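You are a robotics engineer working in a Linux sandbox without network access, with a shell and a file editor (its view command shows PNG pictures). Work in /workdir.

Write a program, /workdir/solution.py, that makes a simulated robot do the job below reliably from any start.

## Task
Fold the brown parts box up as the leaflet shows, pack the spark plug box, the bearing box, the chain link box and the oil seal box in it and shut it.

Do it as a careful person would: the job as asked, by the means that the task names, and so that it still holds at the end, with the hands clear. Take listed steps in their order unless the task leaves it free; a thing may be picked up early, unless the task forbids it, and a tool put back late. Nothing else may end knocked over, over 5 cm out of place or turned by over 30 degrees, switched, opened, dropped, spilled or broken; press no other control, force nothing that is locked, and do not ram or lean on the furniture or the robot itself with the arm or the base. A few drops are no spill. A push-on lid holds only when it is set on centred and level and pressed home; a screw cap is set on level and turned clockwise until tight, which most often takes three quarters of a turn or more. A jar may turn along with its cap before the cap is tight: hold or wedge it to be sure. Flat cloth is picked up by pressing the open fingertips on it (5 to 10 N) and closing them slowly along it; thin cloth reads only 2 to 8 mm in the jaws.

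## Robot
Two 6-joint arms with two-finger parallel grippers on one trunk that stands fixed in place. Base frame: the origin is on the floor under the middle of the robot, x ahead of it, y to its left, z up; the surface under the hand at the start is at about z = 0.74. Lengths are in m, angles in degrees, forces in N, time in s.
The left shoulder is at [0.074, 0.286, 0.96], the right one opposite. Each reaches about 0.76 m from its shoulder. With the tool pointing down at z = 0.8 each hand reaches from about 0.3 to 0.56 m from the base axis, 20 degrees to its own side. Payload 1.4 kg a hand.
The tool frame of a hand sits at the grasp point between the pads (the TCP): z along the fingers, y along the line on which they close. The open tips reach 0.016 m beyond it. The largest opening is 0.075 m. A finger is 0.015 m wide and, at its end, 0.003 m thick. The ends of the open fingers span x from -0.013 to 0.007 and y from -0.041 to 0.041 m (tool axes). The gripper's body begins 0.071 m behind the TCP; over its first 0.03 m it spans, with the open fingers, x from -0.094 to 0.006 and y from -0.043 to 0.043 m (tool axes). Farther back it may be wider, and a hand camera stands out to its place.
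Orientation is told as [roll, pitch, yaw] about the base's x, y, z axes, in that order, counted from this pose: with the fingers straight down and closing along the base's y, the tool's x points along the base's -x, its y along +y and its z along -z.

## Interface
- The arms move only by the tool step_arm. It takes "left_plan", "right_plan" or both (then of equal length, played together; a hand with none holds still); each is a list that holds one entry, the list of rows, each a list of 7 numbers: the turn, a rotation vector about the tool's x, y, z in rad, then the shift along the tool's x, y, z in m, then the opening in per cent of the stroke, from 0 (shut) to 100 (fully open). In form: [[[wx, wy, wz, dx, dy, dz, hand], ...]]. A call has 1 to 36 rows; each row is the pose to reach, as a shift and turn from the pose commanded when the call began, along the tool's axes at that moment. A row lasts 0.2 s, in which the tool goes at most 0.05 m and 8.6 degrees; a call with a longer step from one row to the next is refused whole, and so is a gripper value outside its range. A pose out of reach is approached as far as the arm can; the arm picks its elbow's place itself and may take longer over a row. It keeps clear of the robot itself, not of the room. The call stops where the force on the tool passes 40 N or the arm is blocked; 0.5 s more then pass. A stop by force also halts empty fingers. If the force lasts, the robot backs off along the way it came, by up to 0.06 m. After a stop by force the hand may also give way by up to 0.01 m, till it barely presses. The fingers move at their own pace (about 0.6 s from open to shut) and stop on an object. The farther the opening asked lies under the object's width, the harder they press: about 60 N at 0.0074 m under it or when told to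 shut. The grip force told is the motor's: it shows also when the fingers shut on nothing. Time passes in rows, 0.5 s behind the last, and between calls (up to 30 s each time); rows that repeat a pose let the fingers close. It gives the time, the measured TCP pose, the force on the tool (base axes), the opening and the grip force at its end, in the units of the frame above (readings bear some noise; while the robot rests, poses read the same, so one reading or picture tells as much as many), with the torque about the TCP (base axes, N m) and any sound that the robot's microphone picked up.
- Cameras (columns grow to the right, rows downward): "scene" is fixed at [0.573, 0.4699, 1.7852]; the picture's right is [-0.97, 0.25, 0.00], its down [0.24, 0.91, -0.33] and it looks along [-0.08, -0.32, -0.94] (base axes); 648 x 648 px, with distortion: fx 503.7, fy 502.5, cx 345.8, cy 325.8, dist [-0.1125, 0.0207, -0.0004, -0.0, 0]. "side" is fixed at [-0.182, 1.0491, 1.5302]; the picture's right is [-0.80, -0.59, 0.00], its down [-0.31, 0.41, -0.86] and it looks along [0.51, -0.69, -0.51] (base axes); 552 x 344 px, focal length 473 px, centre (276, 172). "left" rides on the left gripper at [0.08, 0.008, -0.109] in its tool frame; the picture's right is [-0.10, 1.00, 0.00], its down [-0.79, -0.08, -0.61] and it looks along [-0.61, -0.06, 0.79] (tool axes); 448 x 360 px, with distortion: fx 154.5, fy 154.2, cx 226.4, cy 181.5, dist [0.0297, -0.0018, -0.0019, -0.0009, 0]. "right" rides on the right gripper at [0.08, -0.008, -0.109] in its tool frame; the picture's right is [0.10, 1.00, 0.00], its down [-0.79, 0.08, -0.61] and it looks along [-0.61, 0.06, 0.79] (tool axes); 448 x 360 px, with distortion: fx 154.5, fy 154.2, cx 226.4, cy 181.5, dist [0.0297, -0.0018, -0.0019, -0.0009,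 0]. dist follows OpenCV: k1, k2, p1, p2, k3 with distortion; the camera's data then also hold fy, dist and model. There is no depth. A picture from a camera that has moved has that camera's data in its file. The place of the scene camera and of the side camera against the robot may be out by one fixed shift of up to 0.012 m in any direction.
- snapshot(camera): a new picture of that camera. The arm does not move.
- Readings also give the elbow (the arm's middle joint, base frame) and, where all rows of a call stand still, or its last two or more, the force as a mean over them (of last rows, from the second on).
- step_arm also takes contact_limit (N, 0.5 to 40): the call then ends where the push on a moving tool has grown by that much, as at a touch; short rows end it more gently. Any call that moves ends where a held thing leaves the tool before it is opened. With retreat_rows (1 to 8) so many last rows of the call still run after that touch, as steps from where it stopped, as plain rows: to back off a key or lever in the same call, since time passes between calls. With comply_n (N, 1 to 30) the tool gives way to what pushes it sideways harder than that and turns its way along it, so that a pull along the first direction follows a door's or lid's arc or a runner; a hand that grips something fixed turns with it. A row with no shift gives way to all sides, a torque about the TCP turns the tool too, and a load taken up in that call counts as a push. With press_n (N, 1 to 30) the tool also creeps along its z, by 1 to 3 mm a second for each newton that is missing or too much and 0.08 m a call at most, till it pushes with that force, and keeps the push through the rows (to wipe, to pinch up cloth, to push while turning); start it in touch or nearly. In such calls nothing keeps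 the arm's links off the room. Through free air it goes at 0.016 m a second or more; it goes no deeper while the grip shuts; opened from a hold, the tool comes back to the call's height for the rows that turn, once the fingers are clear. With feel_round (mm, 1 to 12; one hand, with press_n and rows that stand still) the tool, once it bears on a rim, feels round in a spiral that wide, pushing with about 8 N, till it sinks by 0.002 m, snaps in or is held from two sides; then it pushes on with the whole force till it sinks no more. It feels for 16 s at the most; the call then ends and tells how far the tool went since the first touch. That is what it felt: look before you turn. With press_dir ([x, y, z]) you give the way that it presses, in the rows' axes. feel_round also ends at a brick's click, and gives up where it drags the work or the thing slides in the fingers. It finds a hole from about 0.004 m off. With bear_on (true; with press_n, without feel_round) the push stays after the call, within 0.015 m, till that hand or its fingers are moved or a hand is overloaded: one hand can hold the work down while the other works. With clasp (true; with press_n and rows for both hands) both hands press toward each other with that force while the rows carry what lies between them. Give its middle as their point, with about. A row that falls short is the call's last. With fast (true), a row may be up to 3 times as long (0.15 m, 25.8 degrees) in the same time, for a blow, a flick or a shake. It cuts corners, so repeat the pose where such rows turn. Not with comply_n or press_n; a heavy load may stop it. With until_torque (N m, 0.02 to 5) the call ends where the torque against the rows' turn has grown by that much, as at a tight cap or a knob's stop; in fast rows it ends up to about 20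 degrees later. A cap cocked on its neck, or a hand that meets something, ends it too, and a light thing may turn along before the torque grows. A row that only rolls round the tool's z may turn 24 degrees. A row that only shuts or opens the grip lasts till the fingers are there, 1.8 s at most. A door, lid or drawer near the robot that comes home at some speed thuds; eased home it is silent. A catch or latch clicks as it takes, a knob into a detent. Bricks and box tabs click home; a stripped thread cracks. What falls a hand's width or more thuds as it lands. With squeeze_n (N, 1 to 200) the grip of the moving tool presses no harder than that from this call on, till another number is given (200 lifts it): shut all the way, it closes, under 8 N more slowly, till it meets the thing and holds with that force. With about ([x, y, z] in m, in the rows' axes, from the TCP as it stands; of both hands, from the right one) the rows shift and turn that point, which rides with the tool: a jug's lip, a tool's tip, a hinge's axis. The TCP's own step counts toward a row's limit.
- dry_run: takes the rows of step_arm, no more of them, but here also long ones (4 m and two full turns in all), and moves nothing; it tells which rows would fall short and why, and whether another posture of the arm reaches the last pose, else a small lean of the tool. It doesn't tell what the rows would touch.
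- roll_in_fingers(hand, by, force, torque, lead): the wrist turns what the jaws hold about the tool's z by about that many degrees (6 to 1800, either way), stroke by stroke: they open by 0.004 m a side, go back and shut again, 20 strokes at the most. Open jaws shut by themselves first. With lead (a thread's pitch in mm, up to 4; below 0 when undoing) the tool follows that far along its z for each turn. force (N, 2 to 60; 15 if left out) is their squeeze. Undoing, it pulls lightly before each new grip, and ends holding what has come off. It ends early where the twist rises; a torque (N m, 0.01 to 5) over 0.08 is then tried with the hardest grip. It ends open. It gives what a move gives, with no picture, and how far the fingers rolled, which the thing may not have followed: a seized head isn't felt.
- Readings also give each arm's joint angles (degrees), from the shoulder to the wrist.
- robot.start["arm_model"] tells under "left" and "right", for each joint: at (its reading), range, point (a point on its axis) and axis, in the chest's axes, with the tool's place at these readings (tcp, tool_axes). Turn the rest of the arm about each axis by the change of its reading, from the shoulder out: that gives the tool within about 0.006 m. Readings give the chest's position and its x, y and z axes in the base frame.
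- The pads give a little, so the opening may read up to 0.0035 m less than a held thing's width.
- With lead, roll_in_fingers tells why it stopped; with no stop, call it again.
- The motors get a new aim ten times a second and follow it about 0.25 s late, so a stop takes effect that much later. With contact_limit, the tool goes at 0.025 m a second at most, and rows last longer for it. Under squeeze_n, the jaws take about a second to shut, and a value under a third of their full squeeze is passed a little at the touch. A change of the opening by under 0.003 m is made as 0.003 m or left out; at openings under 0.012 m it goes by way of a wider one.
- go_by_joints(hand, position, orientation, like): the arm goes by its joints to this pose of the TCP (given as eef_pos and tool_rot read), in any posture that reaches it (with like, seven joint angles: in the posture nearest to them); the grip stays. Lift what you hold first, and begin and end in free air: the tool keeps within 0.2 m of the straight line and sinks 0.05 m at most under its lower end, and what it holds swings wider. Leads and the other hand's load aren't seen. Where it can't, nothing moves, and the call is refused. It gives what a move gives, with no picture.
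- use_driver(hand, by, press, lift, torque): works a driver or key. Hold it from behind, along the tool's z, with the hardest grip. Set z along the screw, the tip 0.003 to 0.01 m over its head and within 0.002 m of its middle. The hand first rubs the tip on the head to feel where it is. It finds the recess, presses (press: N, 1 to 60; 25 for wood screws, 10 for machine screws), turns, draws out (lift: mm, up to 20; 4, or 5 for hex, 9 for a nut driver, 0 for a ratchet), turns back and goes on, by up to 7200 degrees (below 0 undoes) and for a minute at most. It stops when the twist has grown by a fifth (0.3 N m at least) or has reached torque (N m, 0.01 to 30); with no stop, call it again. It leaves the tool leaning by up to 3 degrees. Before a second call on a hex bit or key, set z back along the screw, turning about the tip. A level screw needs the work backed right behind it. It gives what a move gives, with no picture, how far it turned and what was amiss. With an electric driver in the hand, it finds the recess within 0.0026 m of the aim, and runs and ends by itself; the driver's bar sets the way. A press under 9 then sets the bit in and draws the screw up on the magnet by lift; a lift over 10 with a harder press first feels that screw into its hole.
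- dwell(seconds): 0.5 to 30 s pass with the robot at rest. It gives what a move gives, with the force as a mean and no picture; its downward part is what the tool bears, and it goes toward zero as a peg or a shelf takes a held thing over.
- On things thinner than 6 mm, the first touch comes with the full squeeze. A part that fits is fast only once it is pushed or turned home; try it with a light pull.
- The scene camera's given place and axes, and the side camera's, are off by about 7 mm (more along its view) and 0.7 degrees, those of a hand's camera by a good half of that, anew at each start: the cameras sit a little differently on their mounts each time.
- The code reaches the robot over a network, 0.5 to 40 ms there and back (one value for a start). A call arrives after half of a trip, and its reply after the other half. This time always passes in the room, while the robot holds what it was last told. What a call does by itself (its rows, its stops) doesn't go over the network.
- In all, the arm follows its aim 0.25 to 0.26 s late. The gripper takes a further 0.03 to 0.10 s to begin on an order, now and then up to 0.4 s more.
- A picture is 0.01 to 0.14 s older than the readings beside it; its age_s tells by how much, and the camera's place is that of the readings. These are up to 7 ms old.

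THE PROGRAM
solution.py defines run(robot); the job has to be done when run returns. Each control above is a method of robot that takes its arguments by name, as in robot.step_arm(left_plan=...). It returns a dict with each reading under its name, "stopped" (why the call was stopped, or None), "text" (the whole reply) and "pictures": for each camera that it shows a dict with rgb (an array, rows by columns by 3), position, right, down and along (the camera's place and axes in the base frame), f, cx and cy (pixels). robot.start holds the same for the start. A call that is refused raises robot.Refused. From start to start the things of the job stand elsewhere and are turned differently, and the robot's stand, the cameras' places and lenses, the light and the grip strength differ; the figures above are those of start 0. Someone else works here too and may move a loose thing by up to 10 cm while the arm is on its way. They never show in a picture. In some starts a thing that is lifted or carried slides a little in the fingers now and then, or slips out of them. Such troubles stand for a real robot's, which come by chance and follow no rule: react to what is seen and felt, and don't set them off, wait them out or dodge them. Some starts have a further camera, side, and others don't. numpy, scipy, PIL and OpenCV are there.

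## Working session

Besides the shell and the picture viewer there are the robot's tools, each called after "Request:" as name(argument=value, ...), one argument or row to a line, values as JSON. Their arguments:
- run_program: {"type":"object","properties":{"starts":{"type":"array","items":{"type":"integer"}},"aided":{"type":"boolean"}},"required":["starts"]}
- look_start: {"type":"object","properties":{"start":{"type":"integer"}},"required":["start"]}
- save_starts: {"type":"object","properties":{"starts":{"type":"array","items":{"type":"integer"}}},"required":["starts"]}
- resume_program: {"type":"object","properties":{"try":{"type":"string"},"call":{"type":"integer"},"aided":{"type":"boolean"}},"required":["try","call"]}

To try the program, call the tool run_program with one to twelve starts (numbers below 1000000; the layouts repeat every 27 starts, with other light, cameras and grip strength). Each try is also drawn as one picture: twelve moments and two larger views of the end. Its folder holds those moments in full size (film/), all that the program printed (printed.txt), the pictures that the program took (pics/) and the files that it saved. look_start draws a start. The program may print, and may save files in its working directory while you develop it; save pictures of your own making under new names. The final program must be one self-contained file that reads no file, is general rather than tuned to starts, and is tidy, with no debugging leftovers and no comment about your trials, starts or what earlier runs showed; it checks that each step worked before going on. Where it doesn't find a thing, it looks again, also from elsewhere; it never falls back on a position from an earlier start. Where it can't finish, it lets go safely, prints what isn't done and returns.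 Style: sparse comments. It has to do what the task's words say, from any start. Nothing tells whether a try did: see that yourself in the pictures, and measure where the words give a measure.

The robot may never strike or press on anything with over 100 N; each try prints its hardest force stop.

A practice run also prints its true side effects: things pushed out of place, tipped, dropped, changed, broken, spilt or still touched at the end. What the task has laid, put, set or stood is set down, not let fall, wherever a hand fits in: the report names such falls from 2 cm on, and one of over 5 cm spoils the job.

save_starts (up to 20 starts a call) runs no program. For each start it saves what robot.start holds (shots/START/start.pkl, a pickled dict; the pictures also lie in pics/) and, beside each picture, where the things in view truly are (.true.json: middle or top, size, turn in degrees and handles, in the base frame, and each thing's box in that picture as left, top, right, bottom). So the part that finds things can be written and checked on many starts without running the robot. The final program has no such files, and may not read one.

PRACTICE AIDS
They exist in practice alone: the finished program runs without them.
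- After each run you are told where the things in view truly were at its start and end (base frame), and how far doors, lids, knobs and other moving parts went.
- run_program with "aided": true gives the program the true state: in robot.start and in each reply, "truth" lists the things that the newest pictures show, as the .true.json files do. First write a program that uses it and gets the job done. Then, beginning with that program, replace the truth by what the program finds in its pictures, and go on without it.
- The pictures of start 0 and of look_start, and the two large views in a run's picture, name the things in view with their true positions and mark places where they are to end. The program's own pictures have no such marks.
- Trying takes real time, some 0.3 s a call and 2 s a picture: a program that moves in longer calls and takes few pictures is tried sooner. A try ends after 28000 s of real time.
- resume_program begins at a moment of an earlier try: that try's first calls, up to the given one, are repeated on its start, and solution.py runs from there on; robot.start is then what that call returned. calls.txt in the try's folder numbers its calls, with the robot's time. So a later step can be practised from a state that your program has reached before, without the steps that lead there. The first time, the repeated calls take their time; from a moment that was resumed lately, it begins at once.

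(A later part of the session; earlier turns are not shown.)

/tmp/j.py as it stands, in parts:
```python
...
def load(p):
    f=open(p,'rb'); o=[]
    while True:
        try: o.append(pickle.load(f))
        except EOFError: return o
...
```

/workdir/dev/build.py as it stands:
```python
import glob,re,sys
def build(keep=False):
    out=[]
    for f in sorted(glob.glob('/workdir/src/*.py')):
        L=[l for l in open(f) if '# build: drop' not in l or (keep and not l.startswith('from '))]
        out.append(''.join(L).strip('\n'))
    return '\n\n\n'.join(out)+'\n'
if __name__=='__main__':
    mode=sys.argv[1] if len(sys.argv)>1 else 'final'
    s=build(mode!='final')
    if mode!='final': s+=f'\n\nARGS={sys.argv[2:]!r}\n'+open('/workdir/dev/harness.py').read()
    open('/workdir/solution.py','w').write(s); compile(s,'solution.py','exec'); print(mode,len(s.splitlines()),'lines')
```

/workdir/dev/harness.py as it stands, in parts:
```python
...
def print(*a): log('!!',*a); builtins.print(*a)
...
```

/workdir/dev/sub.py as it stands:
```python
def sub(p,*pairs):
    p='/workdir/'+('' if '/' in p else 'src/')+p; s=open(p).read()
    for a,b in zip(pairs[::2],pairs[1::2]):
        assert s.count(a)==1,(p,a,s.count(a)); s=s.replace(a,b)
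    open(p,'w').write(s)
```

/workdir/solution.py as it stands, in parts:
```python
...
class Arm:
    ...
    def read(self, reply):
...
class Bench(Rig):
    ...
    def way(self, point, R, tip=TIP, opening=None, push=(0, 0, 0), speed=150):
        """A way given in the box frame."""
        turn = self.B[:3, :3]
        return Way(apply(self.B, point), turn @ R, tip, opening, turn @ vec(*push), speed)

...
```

View /workdir/runs/100_start124/film.png

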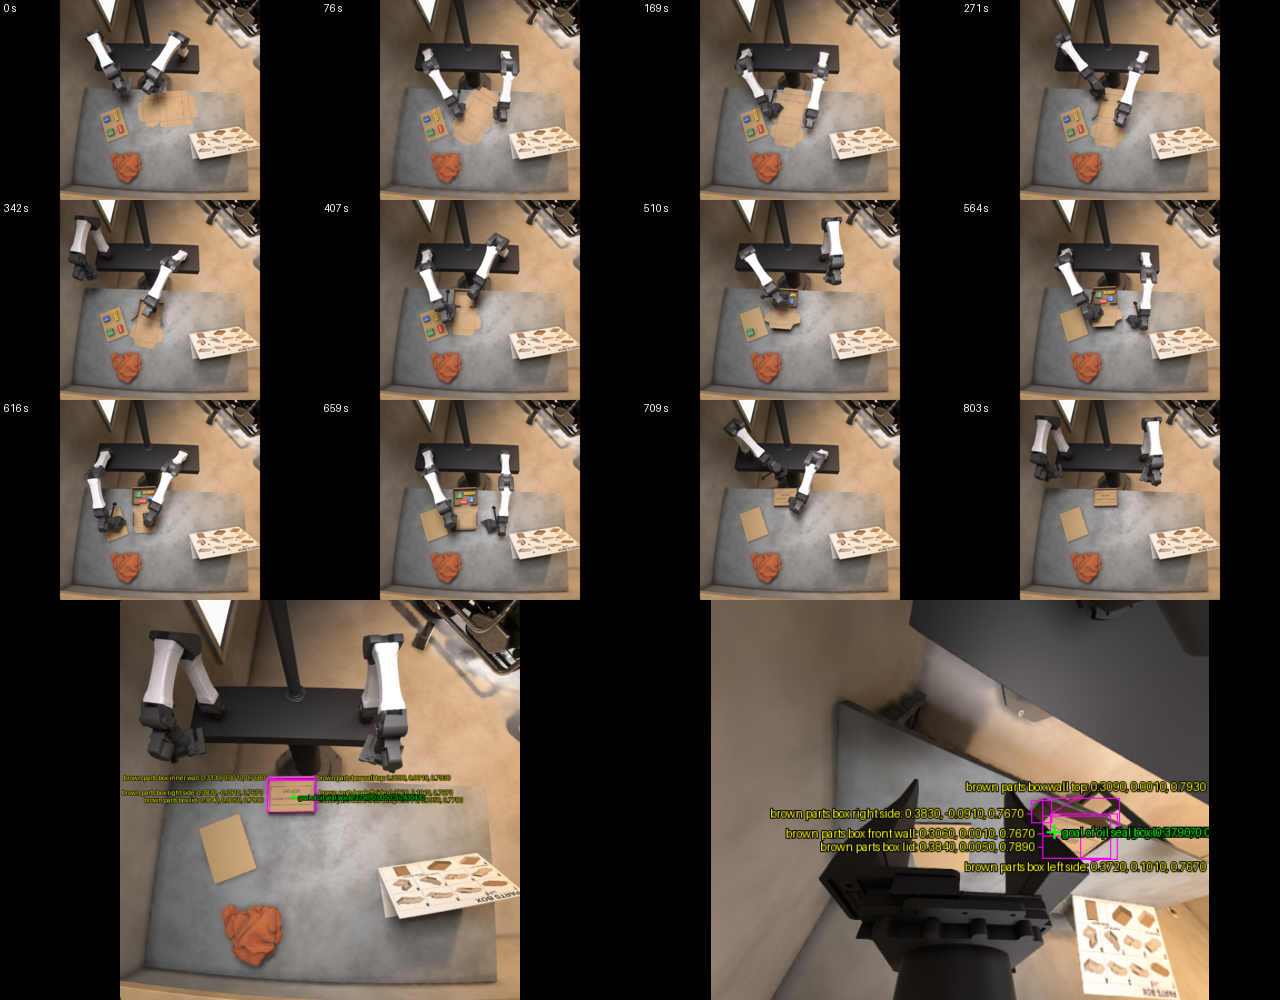

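```bash
cd /workdir; for d in runs/100_*; do echo $d $(ls $d/pics | grep -c scene.png) $(cat $d/printed.txt | tr '\n' '|'); done; ls runs/100_start124 runs/100_start124/film; ls runs/100_start124/pics | grep png | tail -60 | tr '\n' ' '; cat dev/sp.py
```

```text
runs/100_start124 64
runs/100_start125 63 pack the oil seal box: the oil seal box isn't in the fingers|
runs/100_start126 70
runs/100_start127 62
runs/100_start128 72
runs/100_start129 80
runs/100_start130 68
runs/100_start131 75
runs/100_start132 74
runs/100_start133 66
runs/100_start134 71
runs/100_start135 66
runs/100_start124:
calls.txt
film
film.png
pics
printed.txt
solution.py

runs/100_start124/film:
00_0s.png
01_76s.png
02_169s.png
03_271s.png
04_342s.png
05_407s.png
06_510s.png
07_564s.png
08_616s.png
09_659s.png
10_709s.png
11_803s.png
305_scene.png 306_left.png 309_scene.png 310_left.png 312_scene.png 313_left.png 316_scene.png 317_left.png 320_right.png 326_scene.png 327_right.png 331_right.png 333_right.png 339_scene.png 340_right.png 344_right.png 346_right.png 352_scene.png 353_right.png 357_right.png 359_right.png 365_scene.png 366_right.png 370_right.png 373_scene.png 374_left.png 379_scene.png 380_left.png 383_scene.png 384_right.png 394_scene.png 395_left.png 398_scene.png 399_left.png 407_scene.png 408_left.png 418_scene.png 419_right.png 422_scene.png 423_right.png 431_scene.png 432_right.png 444_scene.png 445_left.png 448_scene.png 449_right.png 457_scene.png 458_right.png 463_scene.png 464_left.png 465_right.png 468_scene.png 469_left.png 470_right.png 477_scene.png 478_left.png 479_right.png 488_scene.png 490_left.png 493_right.png import sys,glob,cv2,numpy as np,re
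# sp.py RUNDIR cam from to [cols] [x0 y0 x1 y1] [scale]
d,cam,a,b=sys.argv[1:5]; cols=int(sys.argv[5]) if len(sys.argv)>5 else 5
crop=list(map(int,sys.argv[6:10])) if len(sys.argv)>9 else None; sc=float(sys.argv[10]) if len(sys.argv)>10 else 1
ims=[]
for f in sorted(glob.glob(f'/workdir/runs/{d}/pics/*.png')):
    n,c=re.search(r'(\d+)_(\w+)\.png',f).groups()
    if int(a)<=int(n)<=int(b) and c in cam.split(','):
        i=cv2.imread(f)
        if crop and c=='scene': i=cv2.resize(i[crop[1]:crop[3],crop[0]:crop[2]],None,fx=sc,fy=sc,interpolation=cv2.INTER_CUBIC)
        i=(255*(i/max(np.percentile(i,99),60)).clip(0,1)**.75).astype('u1')
        cv2.putText(i,f'{n}{c[0]}',(5,18),0,.6,(0,255,255),2); ims.append(i)
h=max(i.shape[0] for i in ims); w=max(i.shape[1] for i in ims)
ims=[np.pad(i,((0,h-i.shape[0]),(0,w-i.shape[1]),(0,0))) for i in ims]; print(len(ims)); ims+=[ims[0]*0]*(-len(ims)%cols)
cv2.imwrite('/tmp/m.png',np.vstack([np.hstack(ims[i:i+cols]) for i in range(0,len(ims),cols)]))
```

```bash
cd /workdir && cat > dev/ends.py <<'E'
import sys,glob,cv2,json,numpy as np
run=sys.argv[1]; ims=[]
for d in sorted(glob.glob(f'/workdir/runs/{run}_*')):
    fs=sorted(glob.glob(d+'/pics/*_scene.png'))
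    for f in (fs[-6],fs[-1]):
        j=json.load(open(f[:-3]+'json')) if glob.glob(f[:-3]+'json') else json.load(open(fs[0][:-3]+'json'))
        v=np.array([.42,.0,.76])-j['position']; z=v@j['along']
        u,w=int(j['cx']+j['f']*(v@j['right'])/z),int(j['cy']+j['f']*(v@j['down'])/z)
        i=cv2.imread(f); i=np.pad(i,((200,200),(200,200),(0,0)))[w+200-115:w+200+115,u+200-140:u+200+140]
        i=cv2.resize(i,None,fx=1.15,fy=1.15,interpolation=cv2.INTER_CUBIC)
        i=(255*(i/max(np.percentile(i,99),60)).clip(0,1)**.8).astype('u1')
        cv2.putText(i,d.split('start')[1],(5,18),0,.6,(0,255,255),2); ims.append(i)
ims+=[ims[0]*0]*(-len(ims)%6)
cv2.imwrite('/tmp/m.png',np.vstack([np.hstack(ims[i:i+6]) for i in range(0,len(ims),6)]))
E
python dev/ends.py 100; ls runs/099_start118; grep -n "top" runs/099_start118/log.txt | tail -5 | cut -c1-300
```

```text
calls.txt
ck_0.pkl
ck_137.pkl
ck_151.pkl
ck_180.pkl
ck_19.pkl
ck_199.pkl
ck_237.pkl
ck_243.pkl
ck_271.pkl
ck_290.pkl
ck_326.pkl
ck_340.pkl
ck_353.pkl
ck_366.pkl
ck_379.pkl
ck_404.pkl
ck_428.pkl
ck_454.pkl
ck_71.pkl
ck_92.pkl
film
film.png
joints.pkl
log.txt
pics
pics.pkl
printed.txt
solution.py
```

View /tmp/m.png

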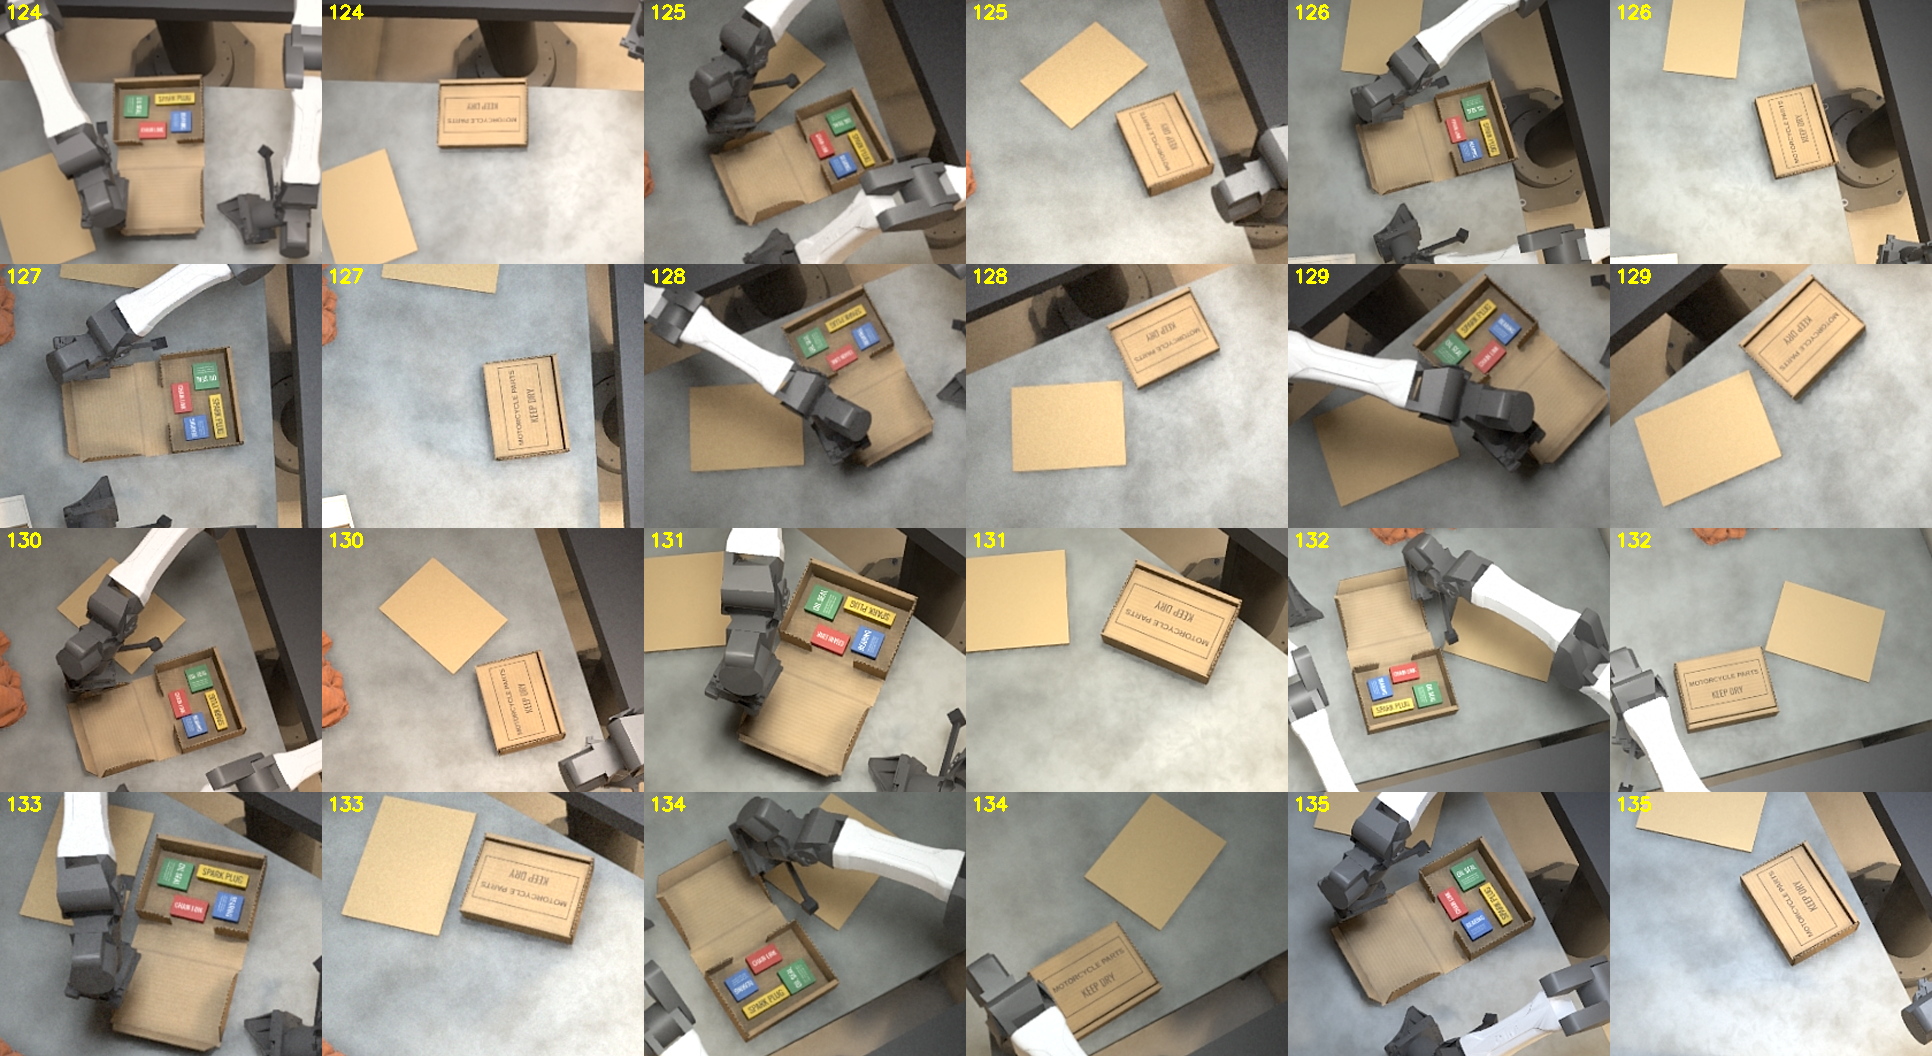

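```bash
cd /workdir && grep -n "squeeze_n\|go_by" runs/100_start125/calls.txt | tail -22 | cut -c1-160; ls runs/100_start125/pics | grep png | sed -n 95,135p | tr '\n' ' '; echo; cat dev/gs; dev/gs 099 | cut -c1-220; grep -n -i "seated\|home\|held\|down \|alone\|pressed" runs/099_start118/log.txt | cut -c1-260 | tail
```

```text
319:319 512.8 s go_by_joints
320:320 513.5 s go_by_joints
265_scene.png 266_right.png 269_scene.png 270_left.png 277_scene.png 278_left.png 281_scene.png 282_left.png 285_scene.png 286_left.png 288_scene.png 289_left.png 292_scene.png 293_left.png 296_right.png 302_scene.png 303_right.png 307_right.png 309_right.png 315_scene.png 316_right.png 320_right.png 322_right.png 328_scene.png 329_right.png 333_right.png 335_right.png 347_scene.png 349_left.png 352_right.png 355_right.png 362_scene.png 363_right.png 367_right.png 370_scene.png 371_right.png 381_scene.png 382_left.png 385_scene.png 386_left.png 394_scene.png 
#!/bin/bash
for d in /workdir/runs/$1*; do echo == $(basename $d) $(grep ' t=.*cpu' $d/log.txt | cut -d' ' -f4- | uniq -cd | tr -s ' ' | tr '\n' ';') $(grep END $d/log.txt) $(grep inspect $d/log.txt | tail -1 | grep -o 'back=.*flap=[-0-9/]*'); grep '!!\|#\|Error' $d/log.txt | grep -v 'click' | sed 's/(the readings.*one//' | cut -c1-130; done
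== 099_start110 END 540 t=882 undone [] back=87/88 lid=95/95 flap=52/85
== 099_start112 END 447 t=811 undone [] back=87/88 lid=96/95 flap=53/85
== 099_start114 END 481 t=848 undone [] back=87/88 lid=93/93 flap=72/87
== 099_start115 END 456 t=779 undone [] back=87/88 lid=91/93 flap=86/86
== 099_start116 END 514 t=847 undone [] back=87/88 lid=95/95 flap=54/85
== 099_start117 END 506 t=854 undone [] back=86/88 lid=96/95 flap=54/85
== 099_start118 2 FOLD THE RIGHT SIDE; END 505 t=864 undone [] back=87/88 lid=96/95 flap=52/85
!! fold the right side: the side won't come off the table
== 099_start119 END 494 t=814 undone [] back=87/88 lid=95/95 flap=59/85
== 099_start120 END 469 t=758 undone [] back=87/88 lid=95/95 flap=64/85
== 099_start121 2 PACK THE SPARK PLUG BOX; END 533 t=881 undone [] back=87/88 lid=96/95 flap=64/85
!! pack the spark plug box: the spark plug box isn't seen
== 099_start122 END 481 t=800 undone [] back=87/88 lid=95/95 flap=66/85
== 099_start123 2 PACK THE CHAIN LINK BOX; END 502 t=835 undone [] back=87/88 lid=95/95 flap=62/85
   # 336 ['stopped in row 3 (right hand): the held thing left the tool; the commanded pose is now the measured one'] [array([2., 0
!! pack the chain link box: the small box has slipped out
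51:237 t=387 cpu=59 PRESS THE FRONT WALL HOME
```

```bash
cd /workdir && python dev/sp.py 100_start125 right,scene 328 367 4 150 150 550 500 1; sed -n 40,60p runs/099_start118/log.txt | cut -c1-330; cat dev/harness.py | head -120
```

```text
10
 184 stay box(459,65,-90) err(-0,-5,-0.1) Ls=87/82 Lfe=96/92 Lbe=-39/-38 Rs=89/87 Rfe=-40/-40 Rbe=-40 m 61 24 [0 1 1]
 188 hold box(459,65,-90) err(-0,-5,-0.1) Ls=87/82 Lfe=96/92 Lbe=-39/-38 Rs=89/87 Rfe=-40/-40 Rbe=-40/-40 m 62 20 [0 1 2]
 199 fold_ear box(458,64,-90) err(-0,-6,-0.1) Ls=87/82 Lfe=96/92 Lbe=-39/-38 Rs=88/82 Rfe=90/89 Rbe=-40 m 56 24 [1 2 0]
199 t=324 cpu=53 LOCK THE FRONT WALL
 203 stay box(459,65,-90) err(-1,-5,-0.1) Ls=85/82 Lfe=96/92 Lbe=-38/-38 Rs=86/82 Rfe=90/89 Rbe=-40 m 65 19 [ 1 -2  0]
 211 tip_over box(464,60,-90) err(-1,-5,-0.5) front=25/21 Ls=86/87 Lfe=96/90 Lbe=-38/-39 Rs=86/83 Rfe=89/88 Rbe=-40 m 65 21 [-1 -2  0]
 216 stay box(464,59,-90) err(-0,-5,-0.4) front=25/21 Ls=86/87 Lfe=95/90 Lbe=-39/-39 Rs=85/83 Rfe=88/88 Rbe=-40/-40 m 83 36 27 [-1  1  1] [1 2 1]
 221 stay box(464,59,-91) err(-1,-5,0.4) front=25/21 Ls=88/87 Lfe=95/90 Lbe=-39 Rs=88/88 Rfe=88/88 Rbe=-40/-40 m 63 29 [-1  2 -1]
 225 hold box(463,59,-91) err(-1,-6,0.4) front=25/21 Ls=88/87 Lfe=95/90 Lbe=-38 Rs=89/88 Rfe=88/88 Rbe=-40/-40 m 63 20 [-1  2 -1]
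   # 235 ['heard: click, click'] [array([-13.,   6.,  10.]), array([ 1., -3., 26.])]
   rock -13
237 t=387 cpu=59 PRESS THE FRONT WALL HOME
 241 stay box(466,63,-92) err(-2,-6,-0.1) Lbe=-38/-39 Rbe=-40/-40 m 66 40 [ 2 -1  1]
243 t=398 cpu=59 FOLD THE LEFT BACK EAR
   place [372.  52. -78.] 6.2s
 246 stay box(466,63,-92) err(-2,-6,0.1) Lbe=-38/-39 Rbe=-41 m 64 28 [1 1 0]
 252 shift box(374,51,-78) err(-2,-6,-0.3) Lbe=-38/-39 Rbe=-41 m 69 26 [-1  1  0]
 256 stay box(374,51,-78) err(-2,-6,-0.3) Lbe=-38/-39 Rbe=-41/-40 m 70 47 [1 2 3]
 260 hold box(374,51,-78) err(-3,-6,-0.4) Lbe=-39/-39 Rbe=-41/-40 m 63 34 [1 2 3]
 271 fold_ear box(374,51,-78) err(-2,-6,-0.2) Lbe=92/92 Rbe=-40 m 51 32 [ 1 -1  0]
271 t=438 cpu=70 FOLD THE RIGHT BACK EAR
import sys,pickle,builtins,os,glob,time,traceback
np.set_printoptions(precision=1,suppress=True,linewidth=200)
NAMES={'inner wall':'inner','wall top':'top','front wall':'front','back wall':'back','lid':'lid','lid flap':'flap'}
for _s,_n in ((LEFT,'left'),(RIGHT,'right')):
    NAMES.update({_n+' side':('side',_s),_n+' front ear':('front ear',_s),_n+' back ear':('back ear',_s),_n+' lid wing':('wing',_s)})
def short(k): return k if isinstance(k,str) else 'LR'[k[1]>0]+''.join(w[0] for w in k[0].split())
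def log(*a):
    with open('log.txt','a') as f: builtins.print(*a,file=f)
def print(*a): log('!!',*a); builtins.print(*a)
class Stop(Exception): pass
class Dev(Job):
    def __init__(s,robot):
        s.n=0; s.clock=0; s.true={}; s.fresh=set(); s.TB=None; s.pics=[]; s.titems={}; s.step=''; s.peak=0
        s.eat(robot.start.get('truth')); super().__init__(robot)
    def eat(s,truth):
        for t in truth or []:
            if 'now' in t: k=NAMES[t['name'][16:]]; s.true[k]=t['now']; s.fresh.add(k)
            if t['name']=='brown parts box': s.TB=flat_pose(*1000*vec(*t['centre'][:2]),t['yaw'],1000*t['centre'][2]-1.5)
            if t['name'] in ITEMS: s.titems[t['name']]=flat_pose(*1000*vec(*t['centre'][:2]),t['yaw'],1000*t['foot_top_z'][0])
    def call(s,c,**k):
        s.n+=1; r=super().call(c,**k); s.clock=r.get('clock',s.clock)
        if c=='snapshot': s.eat(r.get('truth'))
        if c=='step_arm':
            with open('joints.pkl','ab') as f: pickle.dump((s.n,s.step,sys._getframe(2).f_code.co_name,{j:(a.q,a.goal,a.aim,a.drag,a.push,a.force,a.reading,a.torque,r["text"]) for j,a in s.arms.items() if a.name+'_plan' in k}),f)
            x=[l for l in r['text'].split('\n') if not l.startswith(('left_','right_','clock','chest','left joints','right joints','stops so far'))]
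            if x: log('   #',s.n,x,[a.force.round() for a in s.arms.values()])
            F=max(norm(a.force) for a in s.arms.values())
            if 'trace' in ARGS: log('     ',s.n,*[f'{a.name[0]} goal{apply(inv(s.B)@a.jacobian(a.goal)[0],TIP)} tip{s.here(k)} F{(a.force@s.B[:3,:3]).round()} w{a.width:.1f} dq{a.q-a.goal} aim{a.aim-a.goal}' for k,a in s.arms.items() if a.name+'_plan' in s.last])
        return r
    def picture(s,side=None,data=None):
        p=super().picture(side,data)
        s.pics.append(dict(n=s.n,side=side,data={**p.data,'rgb':cv2.imencode('.png',p.data['rgb'])[1]},T=p.T,slack=p.slack,pivot=p.pivot,mask=cv2.imencode('.png',(p.robot/8).clip(0,255).astype('u1'))[1],
                           step=s.step,true=dict(s.true),TB=s.TB,titems=dict(s.titems),B=getattr(s,'B',None),angles=dict(s.angles)))
        p.rec=s.pics[-1]; return p
    def state(s):
        o=f'box({s.B[0,3]:.0f},{s.B[1,3]:.0f},{yaw_of(s.B):.0f})'
        if s.TB is not None: D=inv(s.TB)@s.B; o+=f' err({D[0,3]:.0f},{D[1,3]:.0f},{yaw_of(D):.1f})'
        for k,a in s.angles.items():
            t=s.true.get(k) if k in s.fresh else None
            if k=='inner' and t is not None: t=(t+s.true.get('top',t))/2
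            if (k not in s.fixed and (abs(a)>2.5 or abs(t or 0)>2.5)) or (k in s.fixed and t is not None and abs(t-a)>3): o+=f' {short(k)}={a:.0f}'+(f'/{t:.0f}' if t is not None else '')
        s.fresh=set(); return o
    def locate(s,pictures,*expect,**o):
        who=[f.function for f in __import__('inspect').stack()[1:4] if f.function not in('look','locate')][0]
        try: return super().locate(pictures,*expect,**o)
        finally:
            for p in pictures: p.rec.update(fitB=s.B,fitA=dict(s.angles),fitT=p.T,expect=expect[0])
            log(f' {s.n} {who}',s.state(),'m',*merits(pictures,s.B,s.angles).round().astype(int),*[p.change[3:].round().astype(int) for p in pictures[1:]])
    def note(s,tag,cams=('left','right')):
        if 'notes' not in ARGS or s.TB is None: return
        for c in (*cams,*(('scene',) if 'shut' in s.step else ())): s.picture(dict(left=LEFT,right=RIGHT,scene=None)[c])
        log(f' {s.n} <{tag}>',*[f'{short(k)}={s.true[k]:.0f}' for k in s.fresh if abs(s.true[k])>2 and (abs(s.true[k]-90)>3 or k in('back','lid','flap'))],'B',*(apply(inv(s.B),s.TB[:3,3])[:2].round()),round(yaw_of(inv(s.B)@s.TB),1),*[f'{a.name[0]}{s.here(k).round()}F{(a.force@s.B[:3,:3]).round()}' for k,a in s.arms.items() if a.tip()[2]<900]); s.fresh=set()
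    def calibrate(s,v):
        try: super().calibrate(v)
        finally: log('  calib',*[f'{a.offset} {a.shift.round()}' for a in s.arms.values()],s.state(),'items',len(s.items))
    def sight(s,side):
        p=super().sight(side)
        if not p: log('   no sight',s.n,side)
        return p
    def better_place(s,*a):
        t=time.process_time(); r=super().better_place(*a)
        if r is not None: log('   place',r,f'{time.process_time()-t:.1f}s')
        return r
    def route(s,side,way):
        r=super().route(side,way)
        if s.least>6: log('   route short',s.n,side,round(s.least))
        return r
    def plan(s,side,ways):
        a=s.arms[side]; q=a.goal; E=[]
        for w in ways: q,m,e=a.solve(w.point,w.R,w.tip,q); E.append(round(e))
        if max(E)>8: log('   lean off',s.n,a.name,max(E))
        return super().plan(side,ways)
    def go(s,side,*ways,**o):
        fn=[a[6:] for a in ARGS if a.startswith('split=')]
        if fn and sys._getframe(1).f_code.co_name in fn and len(ways)>3:
            for w in ways: super().go(side,w,**o); s.note('leg',('right' if side>0 else 'left',))
        else: super().go(side,*ways,**o)
    def play(s,plans,**o):
        s.last=[s.arms[k].name+'_plan' for k in plans]
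        n=max(map(len,plans.values())); Q=lambda k,i: plans[k][min(i,len(plans[k])-1)][0] if k in plans else s.arms[k].q
        I=range(0,n,2); g=[gap(s.arms[-1].bulk(Q(-1,i)),s.arms[1].bulk(Q(1,i))) for i in I]
        if min(g)<20: log(f'   gap {min(g):.0f} call {s.n+1}')
        for k in plans:
            S=np.vstack([np.delete(s.arms[k].bulk(r[0]),2*len(FINGER)+len(HAND),0)[2*len(FINGER):] for r in plans[k][::3]]); c=(s.clearance(S[:,:3])-S[:,3]).min()
            if c<3: log(f'   near things {c:.0f} call {s.n+1}')
        super().play(plans,**o)
    def note_packed(s):
        for n,i in s.items.items():
            if i and n in s.titems and s.TB is not None:
                D=inv(s.B)@i[0]; E=inv(s.TB)@s.titems[n]
                if norm(D[:2,3])<130: log('   item',n,D[:3,3].round(),round(wrap(yaw_of(D),180)),'true',E[:3,3].round(),round(wrap(yaw_of(E),180)))
            if not i: log('   item unseen',n)
        super().note_packed()
    def recover(s,h):
        if 'once' in ARGS: s.note('failed',('left','right','scene')); raise Stop
        super().recover(h)
    def spoil(s,what,arg=None):
        for a in ARGS:
            if a.startswith('spoil='+what) and a[6+len(what):] in str(arg) and a not in s.__dict__.setdefault('spoilt',[]): s.spoilt.append(a); raise Failed('spoilt on purpose')
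    def begin(s,name):
        s.step=name; log(f'{s.n} t={s.clock:.0f} cpu={time.process_time()-T0:.0f} {name.upper()}')
        pickle.dump({k:(v if k!='arms' else {j:a.__dict__ for j,a in v.items()}) for k,v in s.__dict__.items() if k not in('robot','pics','source')},open(f'ck_{s.n}.pkl','wb'))
        s.cnt=getattr(s,'cnt',0)+1
        if any(a.startswith('stop=') and a[5:] in name or a==f'steps={s.cnt-1}' for a in ARGS): raise Stop
T0=time.process_time()
def run(robot):
    global T0; T0=time.process_time()
    ck=[a[3:] for a in ARGS if a.startswith('ck=')]
    if ck:
        job=Dev.__new__(Dev); d=pickle.load(open(f'/workdir/runs/{ck[0]}.pkl','rb')); d['angles'].pop('top',0); job.__dict__.update(d); job.robot=robot; job.cnt=0; job.__dict__.setdefault('casts',{}); job.__dict__.setdefault('laid',set()); job.tries=Counter(); job.creased=job.creased or 'creased' in ARGS; job.pics=[]; job.arms={}
        for j,a in d['arms'].items(): job.arms[j]=Arm.__new__(Arm); job.arms[j].__dict__.update(a)
    else: job=Dev(robot)
    try:
        undone=job.work(); job.clear_hands(); log('END',job.n,f't={job.clock:.0f}','undone',undone[:1])
    except Stop: pass
    except Exception: log(traceback.format_exc()); raise
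    finally: pickle.dump(job.pics,open('pics.pkl','wb'))
```

View /tmp/m.png

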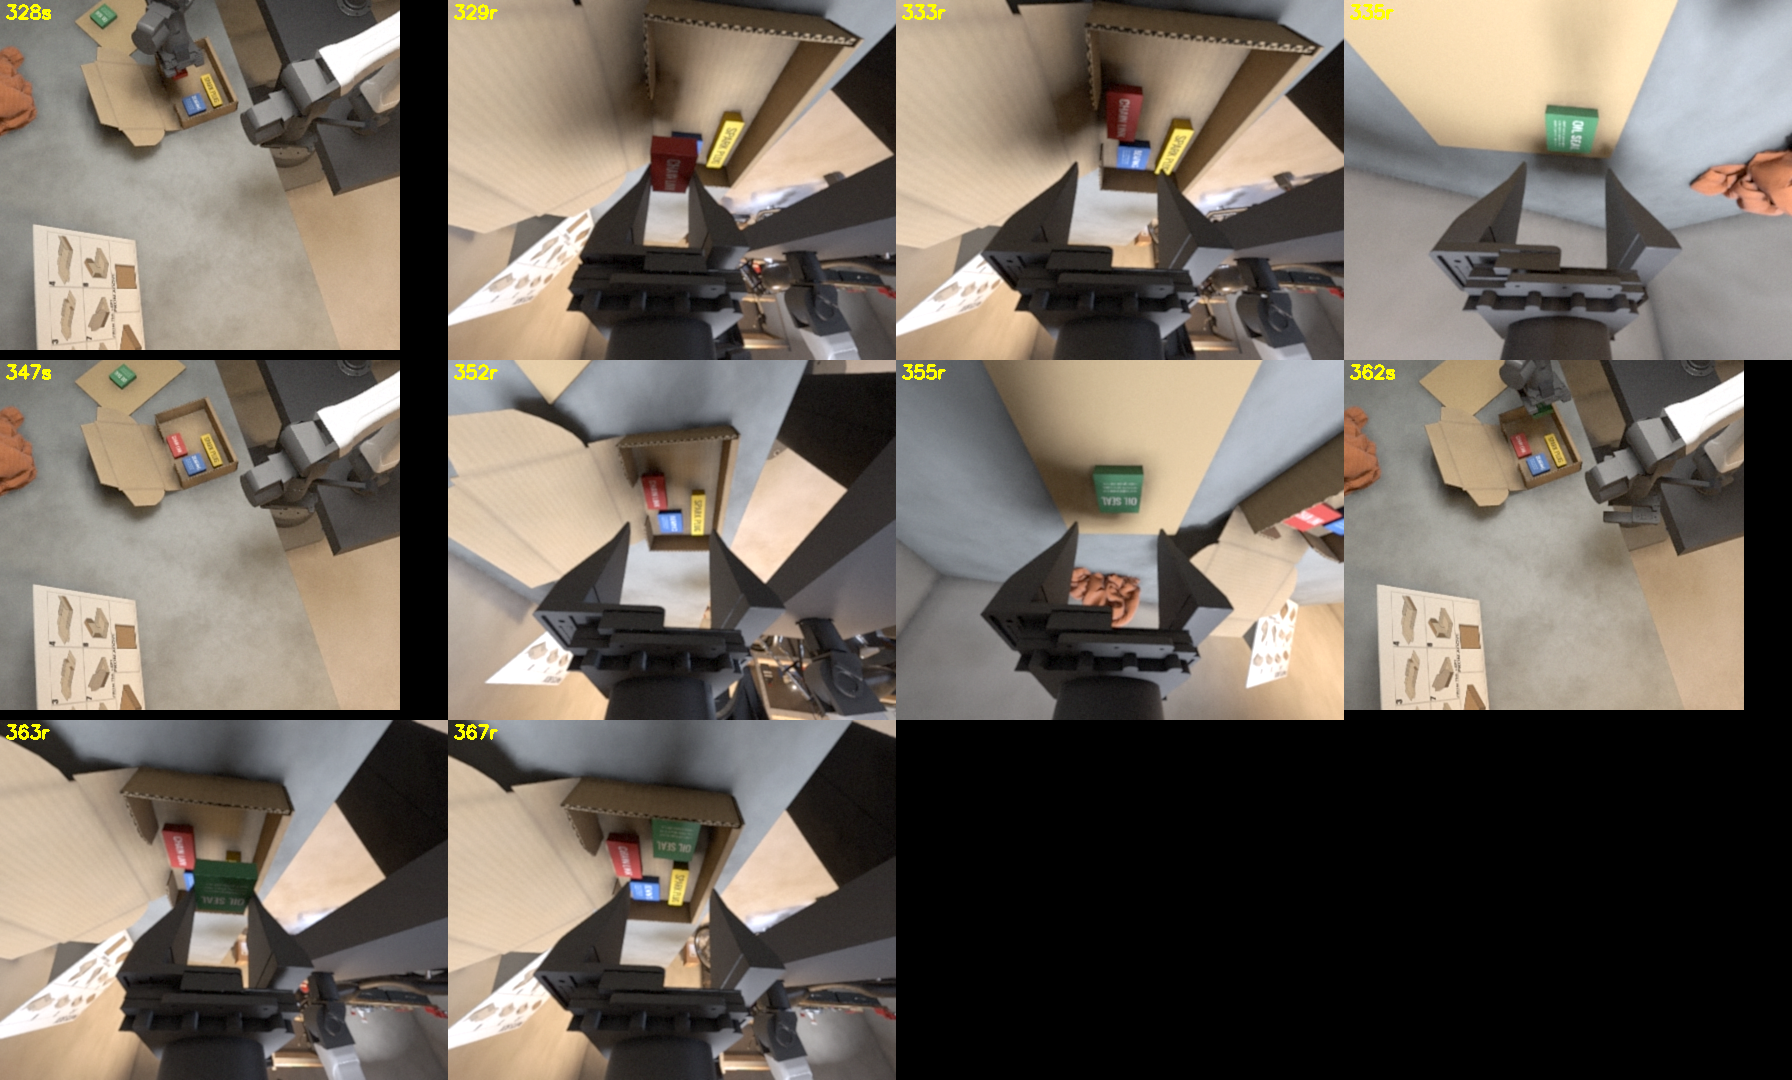

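```bash
cd /workdir && cat > /tmp/top.py <<'E'
import pickle,glob
for d in sorted(glob.glob('/workdir/runs/09[89]_*')):
    P=pickle.load(open(d+'/pics.pkl','rb')); o=[];last=None
    for p in P:
        t=p['true'].get('top')
        if t and t>70 and (last is None or abs(t-last)>0.6): o.append(f"{p['n']}:{p['step'][:12]}={t:.1f}"); last=t
    print(d[-12:],*o)
E
python /tmp/top.py
```

```text
098_start102 252:press the fr=79.9 257:fold the lef=86.5
098_start104 267:press the fr=79.3 272:fold the lef=87.3
098_start107 208:press the fr=78.1 213:fold the lef=88.1
098_start109 190:press the fr=79.3 195:fold the lef=87.5
/098_start81 191:press the fr=79.5 196:fold the lef=87.9
/098_start86 208:press the fr=79.1 213:fold the lef=89.5
099_start110 284:press the fr=79.5 289:fold the lef=82.4
099_start112 191:press the fr=79.0 196:fold the lef=86.0
099_start114 192:press the fr=76.7 197:fold the lef=81.5
099_start115 200:press the fr=76.5 205:fold the lef=85.1
099_start116 258:press the fr=77.6 263:fold the lef=82.8
099_start117 240:press the fr=78.4 245:fold the lef=87.3
099_start118 240:press the fr=79.8 245:fold the lef=81.9
099_start119 238:press the fr=79.7 243:fold the lef=85.6
099_start120 211:press the fr=78.2 216:fold the lef=82.0
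099_start121 253:press the fr=78.8 258:fold the lef=85.8
099_start122 225:press the fr=78.7 230:fold the lef=86.7
099_start123 226:press the fr=79.6 231:fold the lef=88.4
```

```bash
cd /workdir && cp solution.py dev/final_100.py && cp -r src dev/src_100 && grep "PRESS THE FRONT" runs/099_start{110,114,116,118,120}/log.txt && PYTHONPATH=dev python -c "
from sub import sub
sub('h_fold.py','*[self.way(top, R, push=-16 * Z)] * 2)','*[self.way(top, R, push=-24 * Z)] * 3)')
" && python dev/build.py dev steps=1 ck=099_start118/ck_237; sed -n 235,239p runs/099_start118/calls.txt
```

```text
runs/099_start110/log.txt:281 t=428 cpu=83 PRESS THE FRONT WALL HOME
runs/099_start114/log.txt:189 t=310 cpu=48 PRESS THE FRONT WALL HOME
runs/099_start116/log.txt:255 t=378 cpu=69 PRESS THE FRONT WALL HOME
runs/099_start118/log.txt:237 t=387 cpu=59 PRESS THE FRONT WALL HOME
runs/099_start120/log.txt:208 t=327 cpu=54 PRESS THE FRONT WALL HOME
dev 2032 lines
235 381.9 s step_arm
236 384.7 s step_arm
237 386.6 s step_arm
238 390.2 s step_arm
239 393.7 s step_arm
```

Request:
resume_program(
  try="099_start118",
  call=237,
  aided=true,
)

```text
start 118: the program ran to its end; ended at 398 s after 6 calls; force stops 0; side effects: none; picture: runs/101_start118/film.png
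truly, at the start (base frame, m): brown parts box middle [0.438, 0.142, 0.741], turned -123.0 degrees; spark plug box middle [0.523, -0.195, 0.76], turned 129.0 degrees; brown parts box inside top [0.439, 0.141, 0.743], turned -123.0 degrees; bearing box middle [0.469, -0.128, 0.758], turned 129.0 degrees; chain link box middle [0.432, -0.267, 0.758], turned 129.0 degrees; oil seal box middle [0.379, -0.201, 0.757], turned 129.0 degrees; brown parts box right front ear middle [0.289, 0.094, 0.741], turned to -0.0 degrees (shut 90.0, open 0.0); brown parts box front wall middle [0.357, 0.195, 0.741], turned to -0.0 degrees (shut 90.0, open 0.0); brown parts box wall top middle [0.332, 0.211, 0.741], turned to -0.0 degrees (shut 90.0, open 0.0); brown parts box right side middle [0.371, 0.04, 0.741], turned to 0.0 degrees (shut 90.0, open 0.0); brown parts box inner wall middle [0.309, 0.227, 0.741], turned to -0.0 degrees (shut 90.0, open 0.0); order board middle [0.449, -0.196, 0.744], turned 129.0 degrees; brown parts box right back ear middle [0.452, -0.013, 0.741], turned to 0.0 degrees (shut 90.0, open 0.0); brown parts box back wall middle [0.519, 0.089, 0.741], turned to -0.0 degrees (shut 90.0, open 0.0); brown parts box left front ear middle [0.423, 0.298, 0.741], turned to -0.0 degrees (shut 90.0, open 0.0); brown parts box left side middle [0.505, 0.244, 0.741], turned to 0.0 degrees (shut 90.0, open 0.0)
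truly, at the end (base frame, m): brown parts box middle [0.472, 0.061, 0.742], turned -92.0 degrees; spark plug box middle [0.523, -0.195, 0.76], turned 129.0 degrees; brown parts box inside top [0.473, 0.061, 0.743], turned -92.0 degrees; bearing box middle [0.469, -0.128, 0.758], turned 129.0 degrees; chain link box middle [0.432, -0.267, 0.758], turned 129.0 degrees; oil seal box middle [0.379, -0.201, 0.757], turned 129.0 degrees; brown parts box wall top middle [0.403, 0.064, 0.792], turned to 94.5 degrees (shut 90.0, open 0.0); brown parts box inner wall middle [0.407, 0.063, 0.767], turned to 84.6 degrees (shut 90.0, open 0.0); brown parts box front wall middle [0.4, 0.064, 0.767], turned to 89.5 degrees (shut 90.0, open 0.0); brown parts box left front ear middle [0.405, 0.131, 0.767], turned to 89.6 degrees (shut 90.0, open 0.0); brown parts box left side middle [0.475, 0.158, 0.767], turned to 90.1 degrees (shut 90.0, open 0.0); brown parts box right front ear middle [0.401, -0.004, 0.767], turned to 89.6 degrees (shut 90.0, open 0.0); brown parts box right side middle [0.468, -0.035, 0.767], turned to 90.1 degrees (shut 90.0, open 0.0); brown parts box left back ear middle [0.566, 0.173, 0.767], turned to -38.8 degrees (shut 90.0, open 0.0); brown parts box back wall middle [0.569, 0.058, 0.742], turned to -0.1 degrees (shut 90.0, open 0.0); brown parts box right back ear middle [0.558, -0.056, 0.767], turned to -39.6 degrees (shut 90.0, open 0.0)
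truly, parts that move: brown parts box right front ear turns from 90 (shut) to 0 (open) degrees: -0 at the start, -78.5 to 156.9 on the way, 89.6 at the end; brown parts box front wall turns from 90 (shut) to 0 (open) degrees: -0 at the start, -0.1 to 90.6 on the way, 89.5 at the end; brown parts box wall top turns from 90 (shut) to 0 (open) degrees: -0 at the start, -0 to 98 on the way, 94.5 at the end; brown parts box right side turns from 90 (shut) to 0 (open) degrees: 0 at the start, 0 to 161.1 on the way, 90.1 at the end; brown parts box inner wall turns from 90 (shut) to 0 (open) degrees: -0 at the start, -0 to 109.2 on the way, 84.6 at the end; brown parts box right back ear turns from 90 (shut) to 0 (open) degrees: 0 at the start, -78.4 to 0.1 on the way, -39.6 at the end; brown parts box back wall turns from 90 (shut) to 0 (open) degrees: -0 at the start, -1.1 to 4.8 on the way, -0.1 at the end; brown parts box left front ear turns from 90 (shut) to 0 (open) degrees: -0 at the start, -77.3 to 158.9 on the way, 89.6 at the end
```

```bash
cd /workdir && PYTHONPATH=dev python -c "
from sub import sub
sub('h_fold.py','*[self.way(top, R, push=-24 * Z)] * 3)','*[self.way(top, R, push=-19 * Z)] * 2)')
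" && python dev/build.py && diff solution.py dev/final_100.py; python - <<'E'
import ast,re,collections
s=open('/workdir/solution.py').read(); t=ast.parse(s)
names=[n.name for n in ast.walk(t) if isinstance(n,(ast.FunctionDef,ast.ClassDef))]
names+=[x.id for n in t.body if isinstance(n,ast.Assign) for tg in n.targets for x in ast.walk(tg) if isinstance(x,ast.Name)]
names+=[a.name for n in t.body if isinstance(n,(ast.Import,ast.ImportFrom)) for a in n.names]
c=collections.Counter(re.findall(r'\w+',s))
print('unused:',[n for n in set(names) if c[n]<2])
st={n.attr for n in ast.walk(t) if isinstance(n,ast.Attribute) and isinstance(n.ctx,ast.Store)}
ld={n.attr for n in ast.walk(t) if isinstance(n,ast.Attribute) and isinstance(n.ctx,ast.Load)}
print('attrs never read:',st-ld)
for f in ast.walk(t):
    if isinstance(f,ast.FunctionDef):
        L={n.id for n in ast.walk(f) if isinstance(n,ast.Name) and isinstance(n.ctx,ast.Load)}
        S={n.id for n in ast.walk(f) if isinstance(n,ast.Name) and isinstance(n.ctx,ast.Store)}|{a.arg for a in f.args.args}
        u=S-L-{'_','self'}
        if u: print(f.name,u)
print([l.strip() for l in s.splitlines() if l.strip().startswith('#')])
E
```

```text
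final 1899 lines
1522c1522
<         self.go(s, self.way(top + 6 * Z, R), self.way(top, R, speed=40), *[self.way(top, R, push=-19 * Z)] * 2)
---
>         self.go(s, self.way(top + 6 * Z, R), self.way(top, R, speed=40), *[self.way(top, R, push=-16 * Z)] * 2)
unused: ['numpy', 'run']
attrs never read: {'torque', 'side'}
['# Card that slides out of the jaws stops both arms, and they take up their ways again.', "# The left hand leads, because the board with the small boxes is in the right one's way.", '# The raised lid must not hang over the small boxes.', "# With the sides upright, the ears lie level under the front wall's top.", '# In leaving, the outer finger leans the wing inward again, or it would land on the side wall.', '# A lid that has been bent before would curl up if it were pushed near its end.']
```

```bash
cd /workdir && PYTHONPATH=dev python -c "
from sub import sub
sub('c_arm.py','        self.side = side\n','        self.side = side  # build: drop\n','_wrist_torque\"])\n','_wrist_torque\"])  # build: drop\n')
" && python dev/build.py && diff solution.py dev/final_100.py; grep -n "\.side\b\|\.torque" solution.py
```

```text
final 1897 lines
210a211
>         self.side = side
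233a235
>         self.torque = 1000 * vec(*reply[n + "_wrist_torque"])
1520c1522
<         self.go(s, self.way(top + 6 * Z, R), self.way(top, R, speed=40), *[self.way(top, R, push=-19 * Z)] * 2)
---
>         self.go(s, self.way(top + 6 * Z, R), self.way(top, R, speed=40), *[self.way(top, R, push=-16 * Z)] * 2)
```

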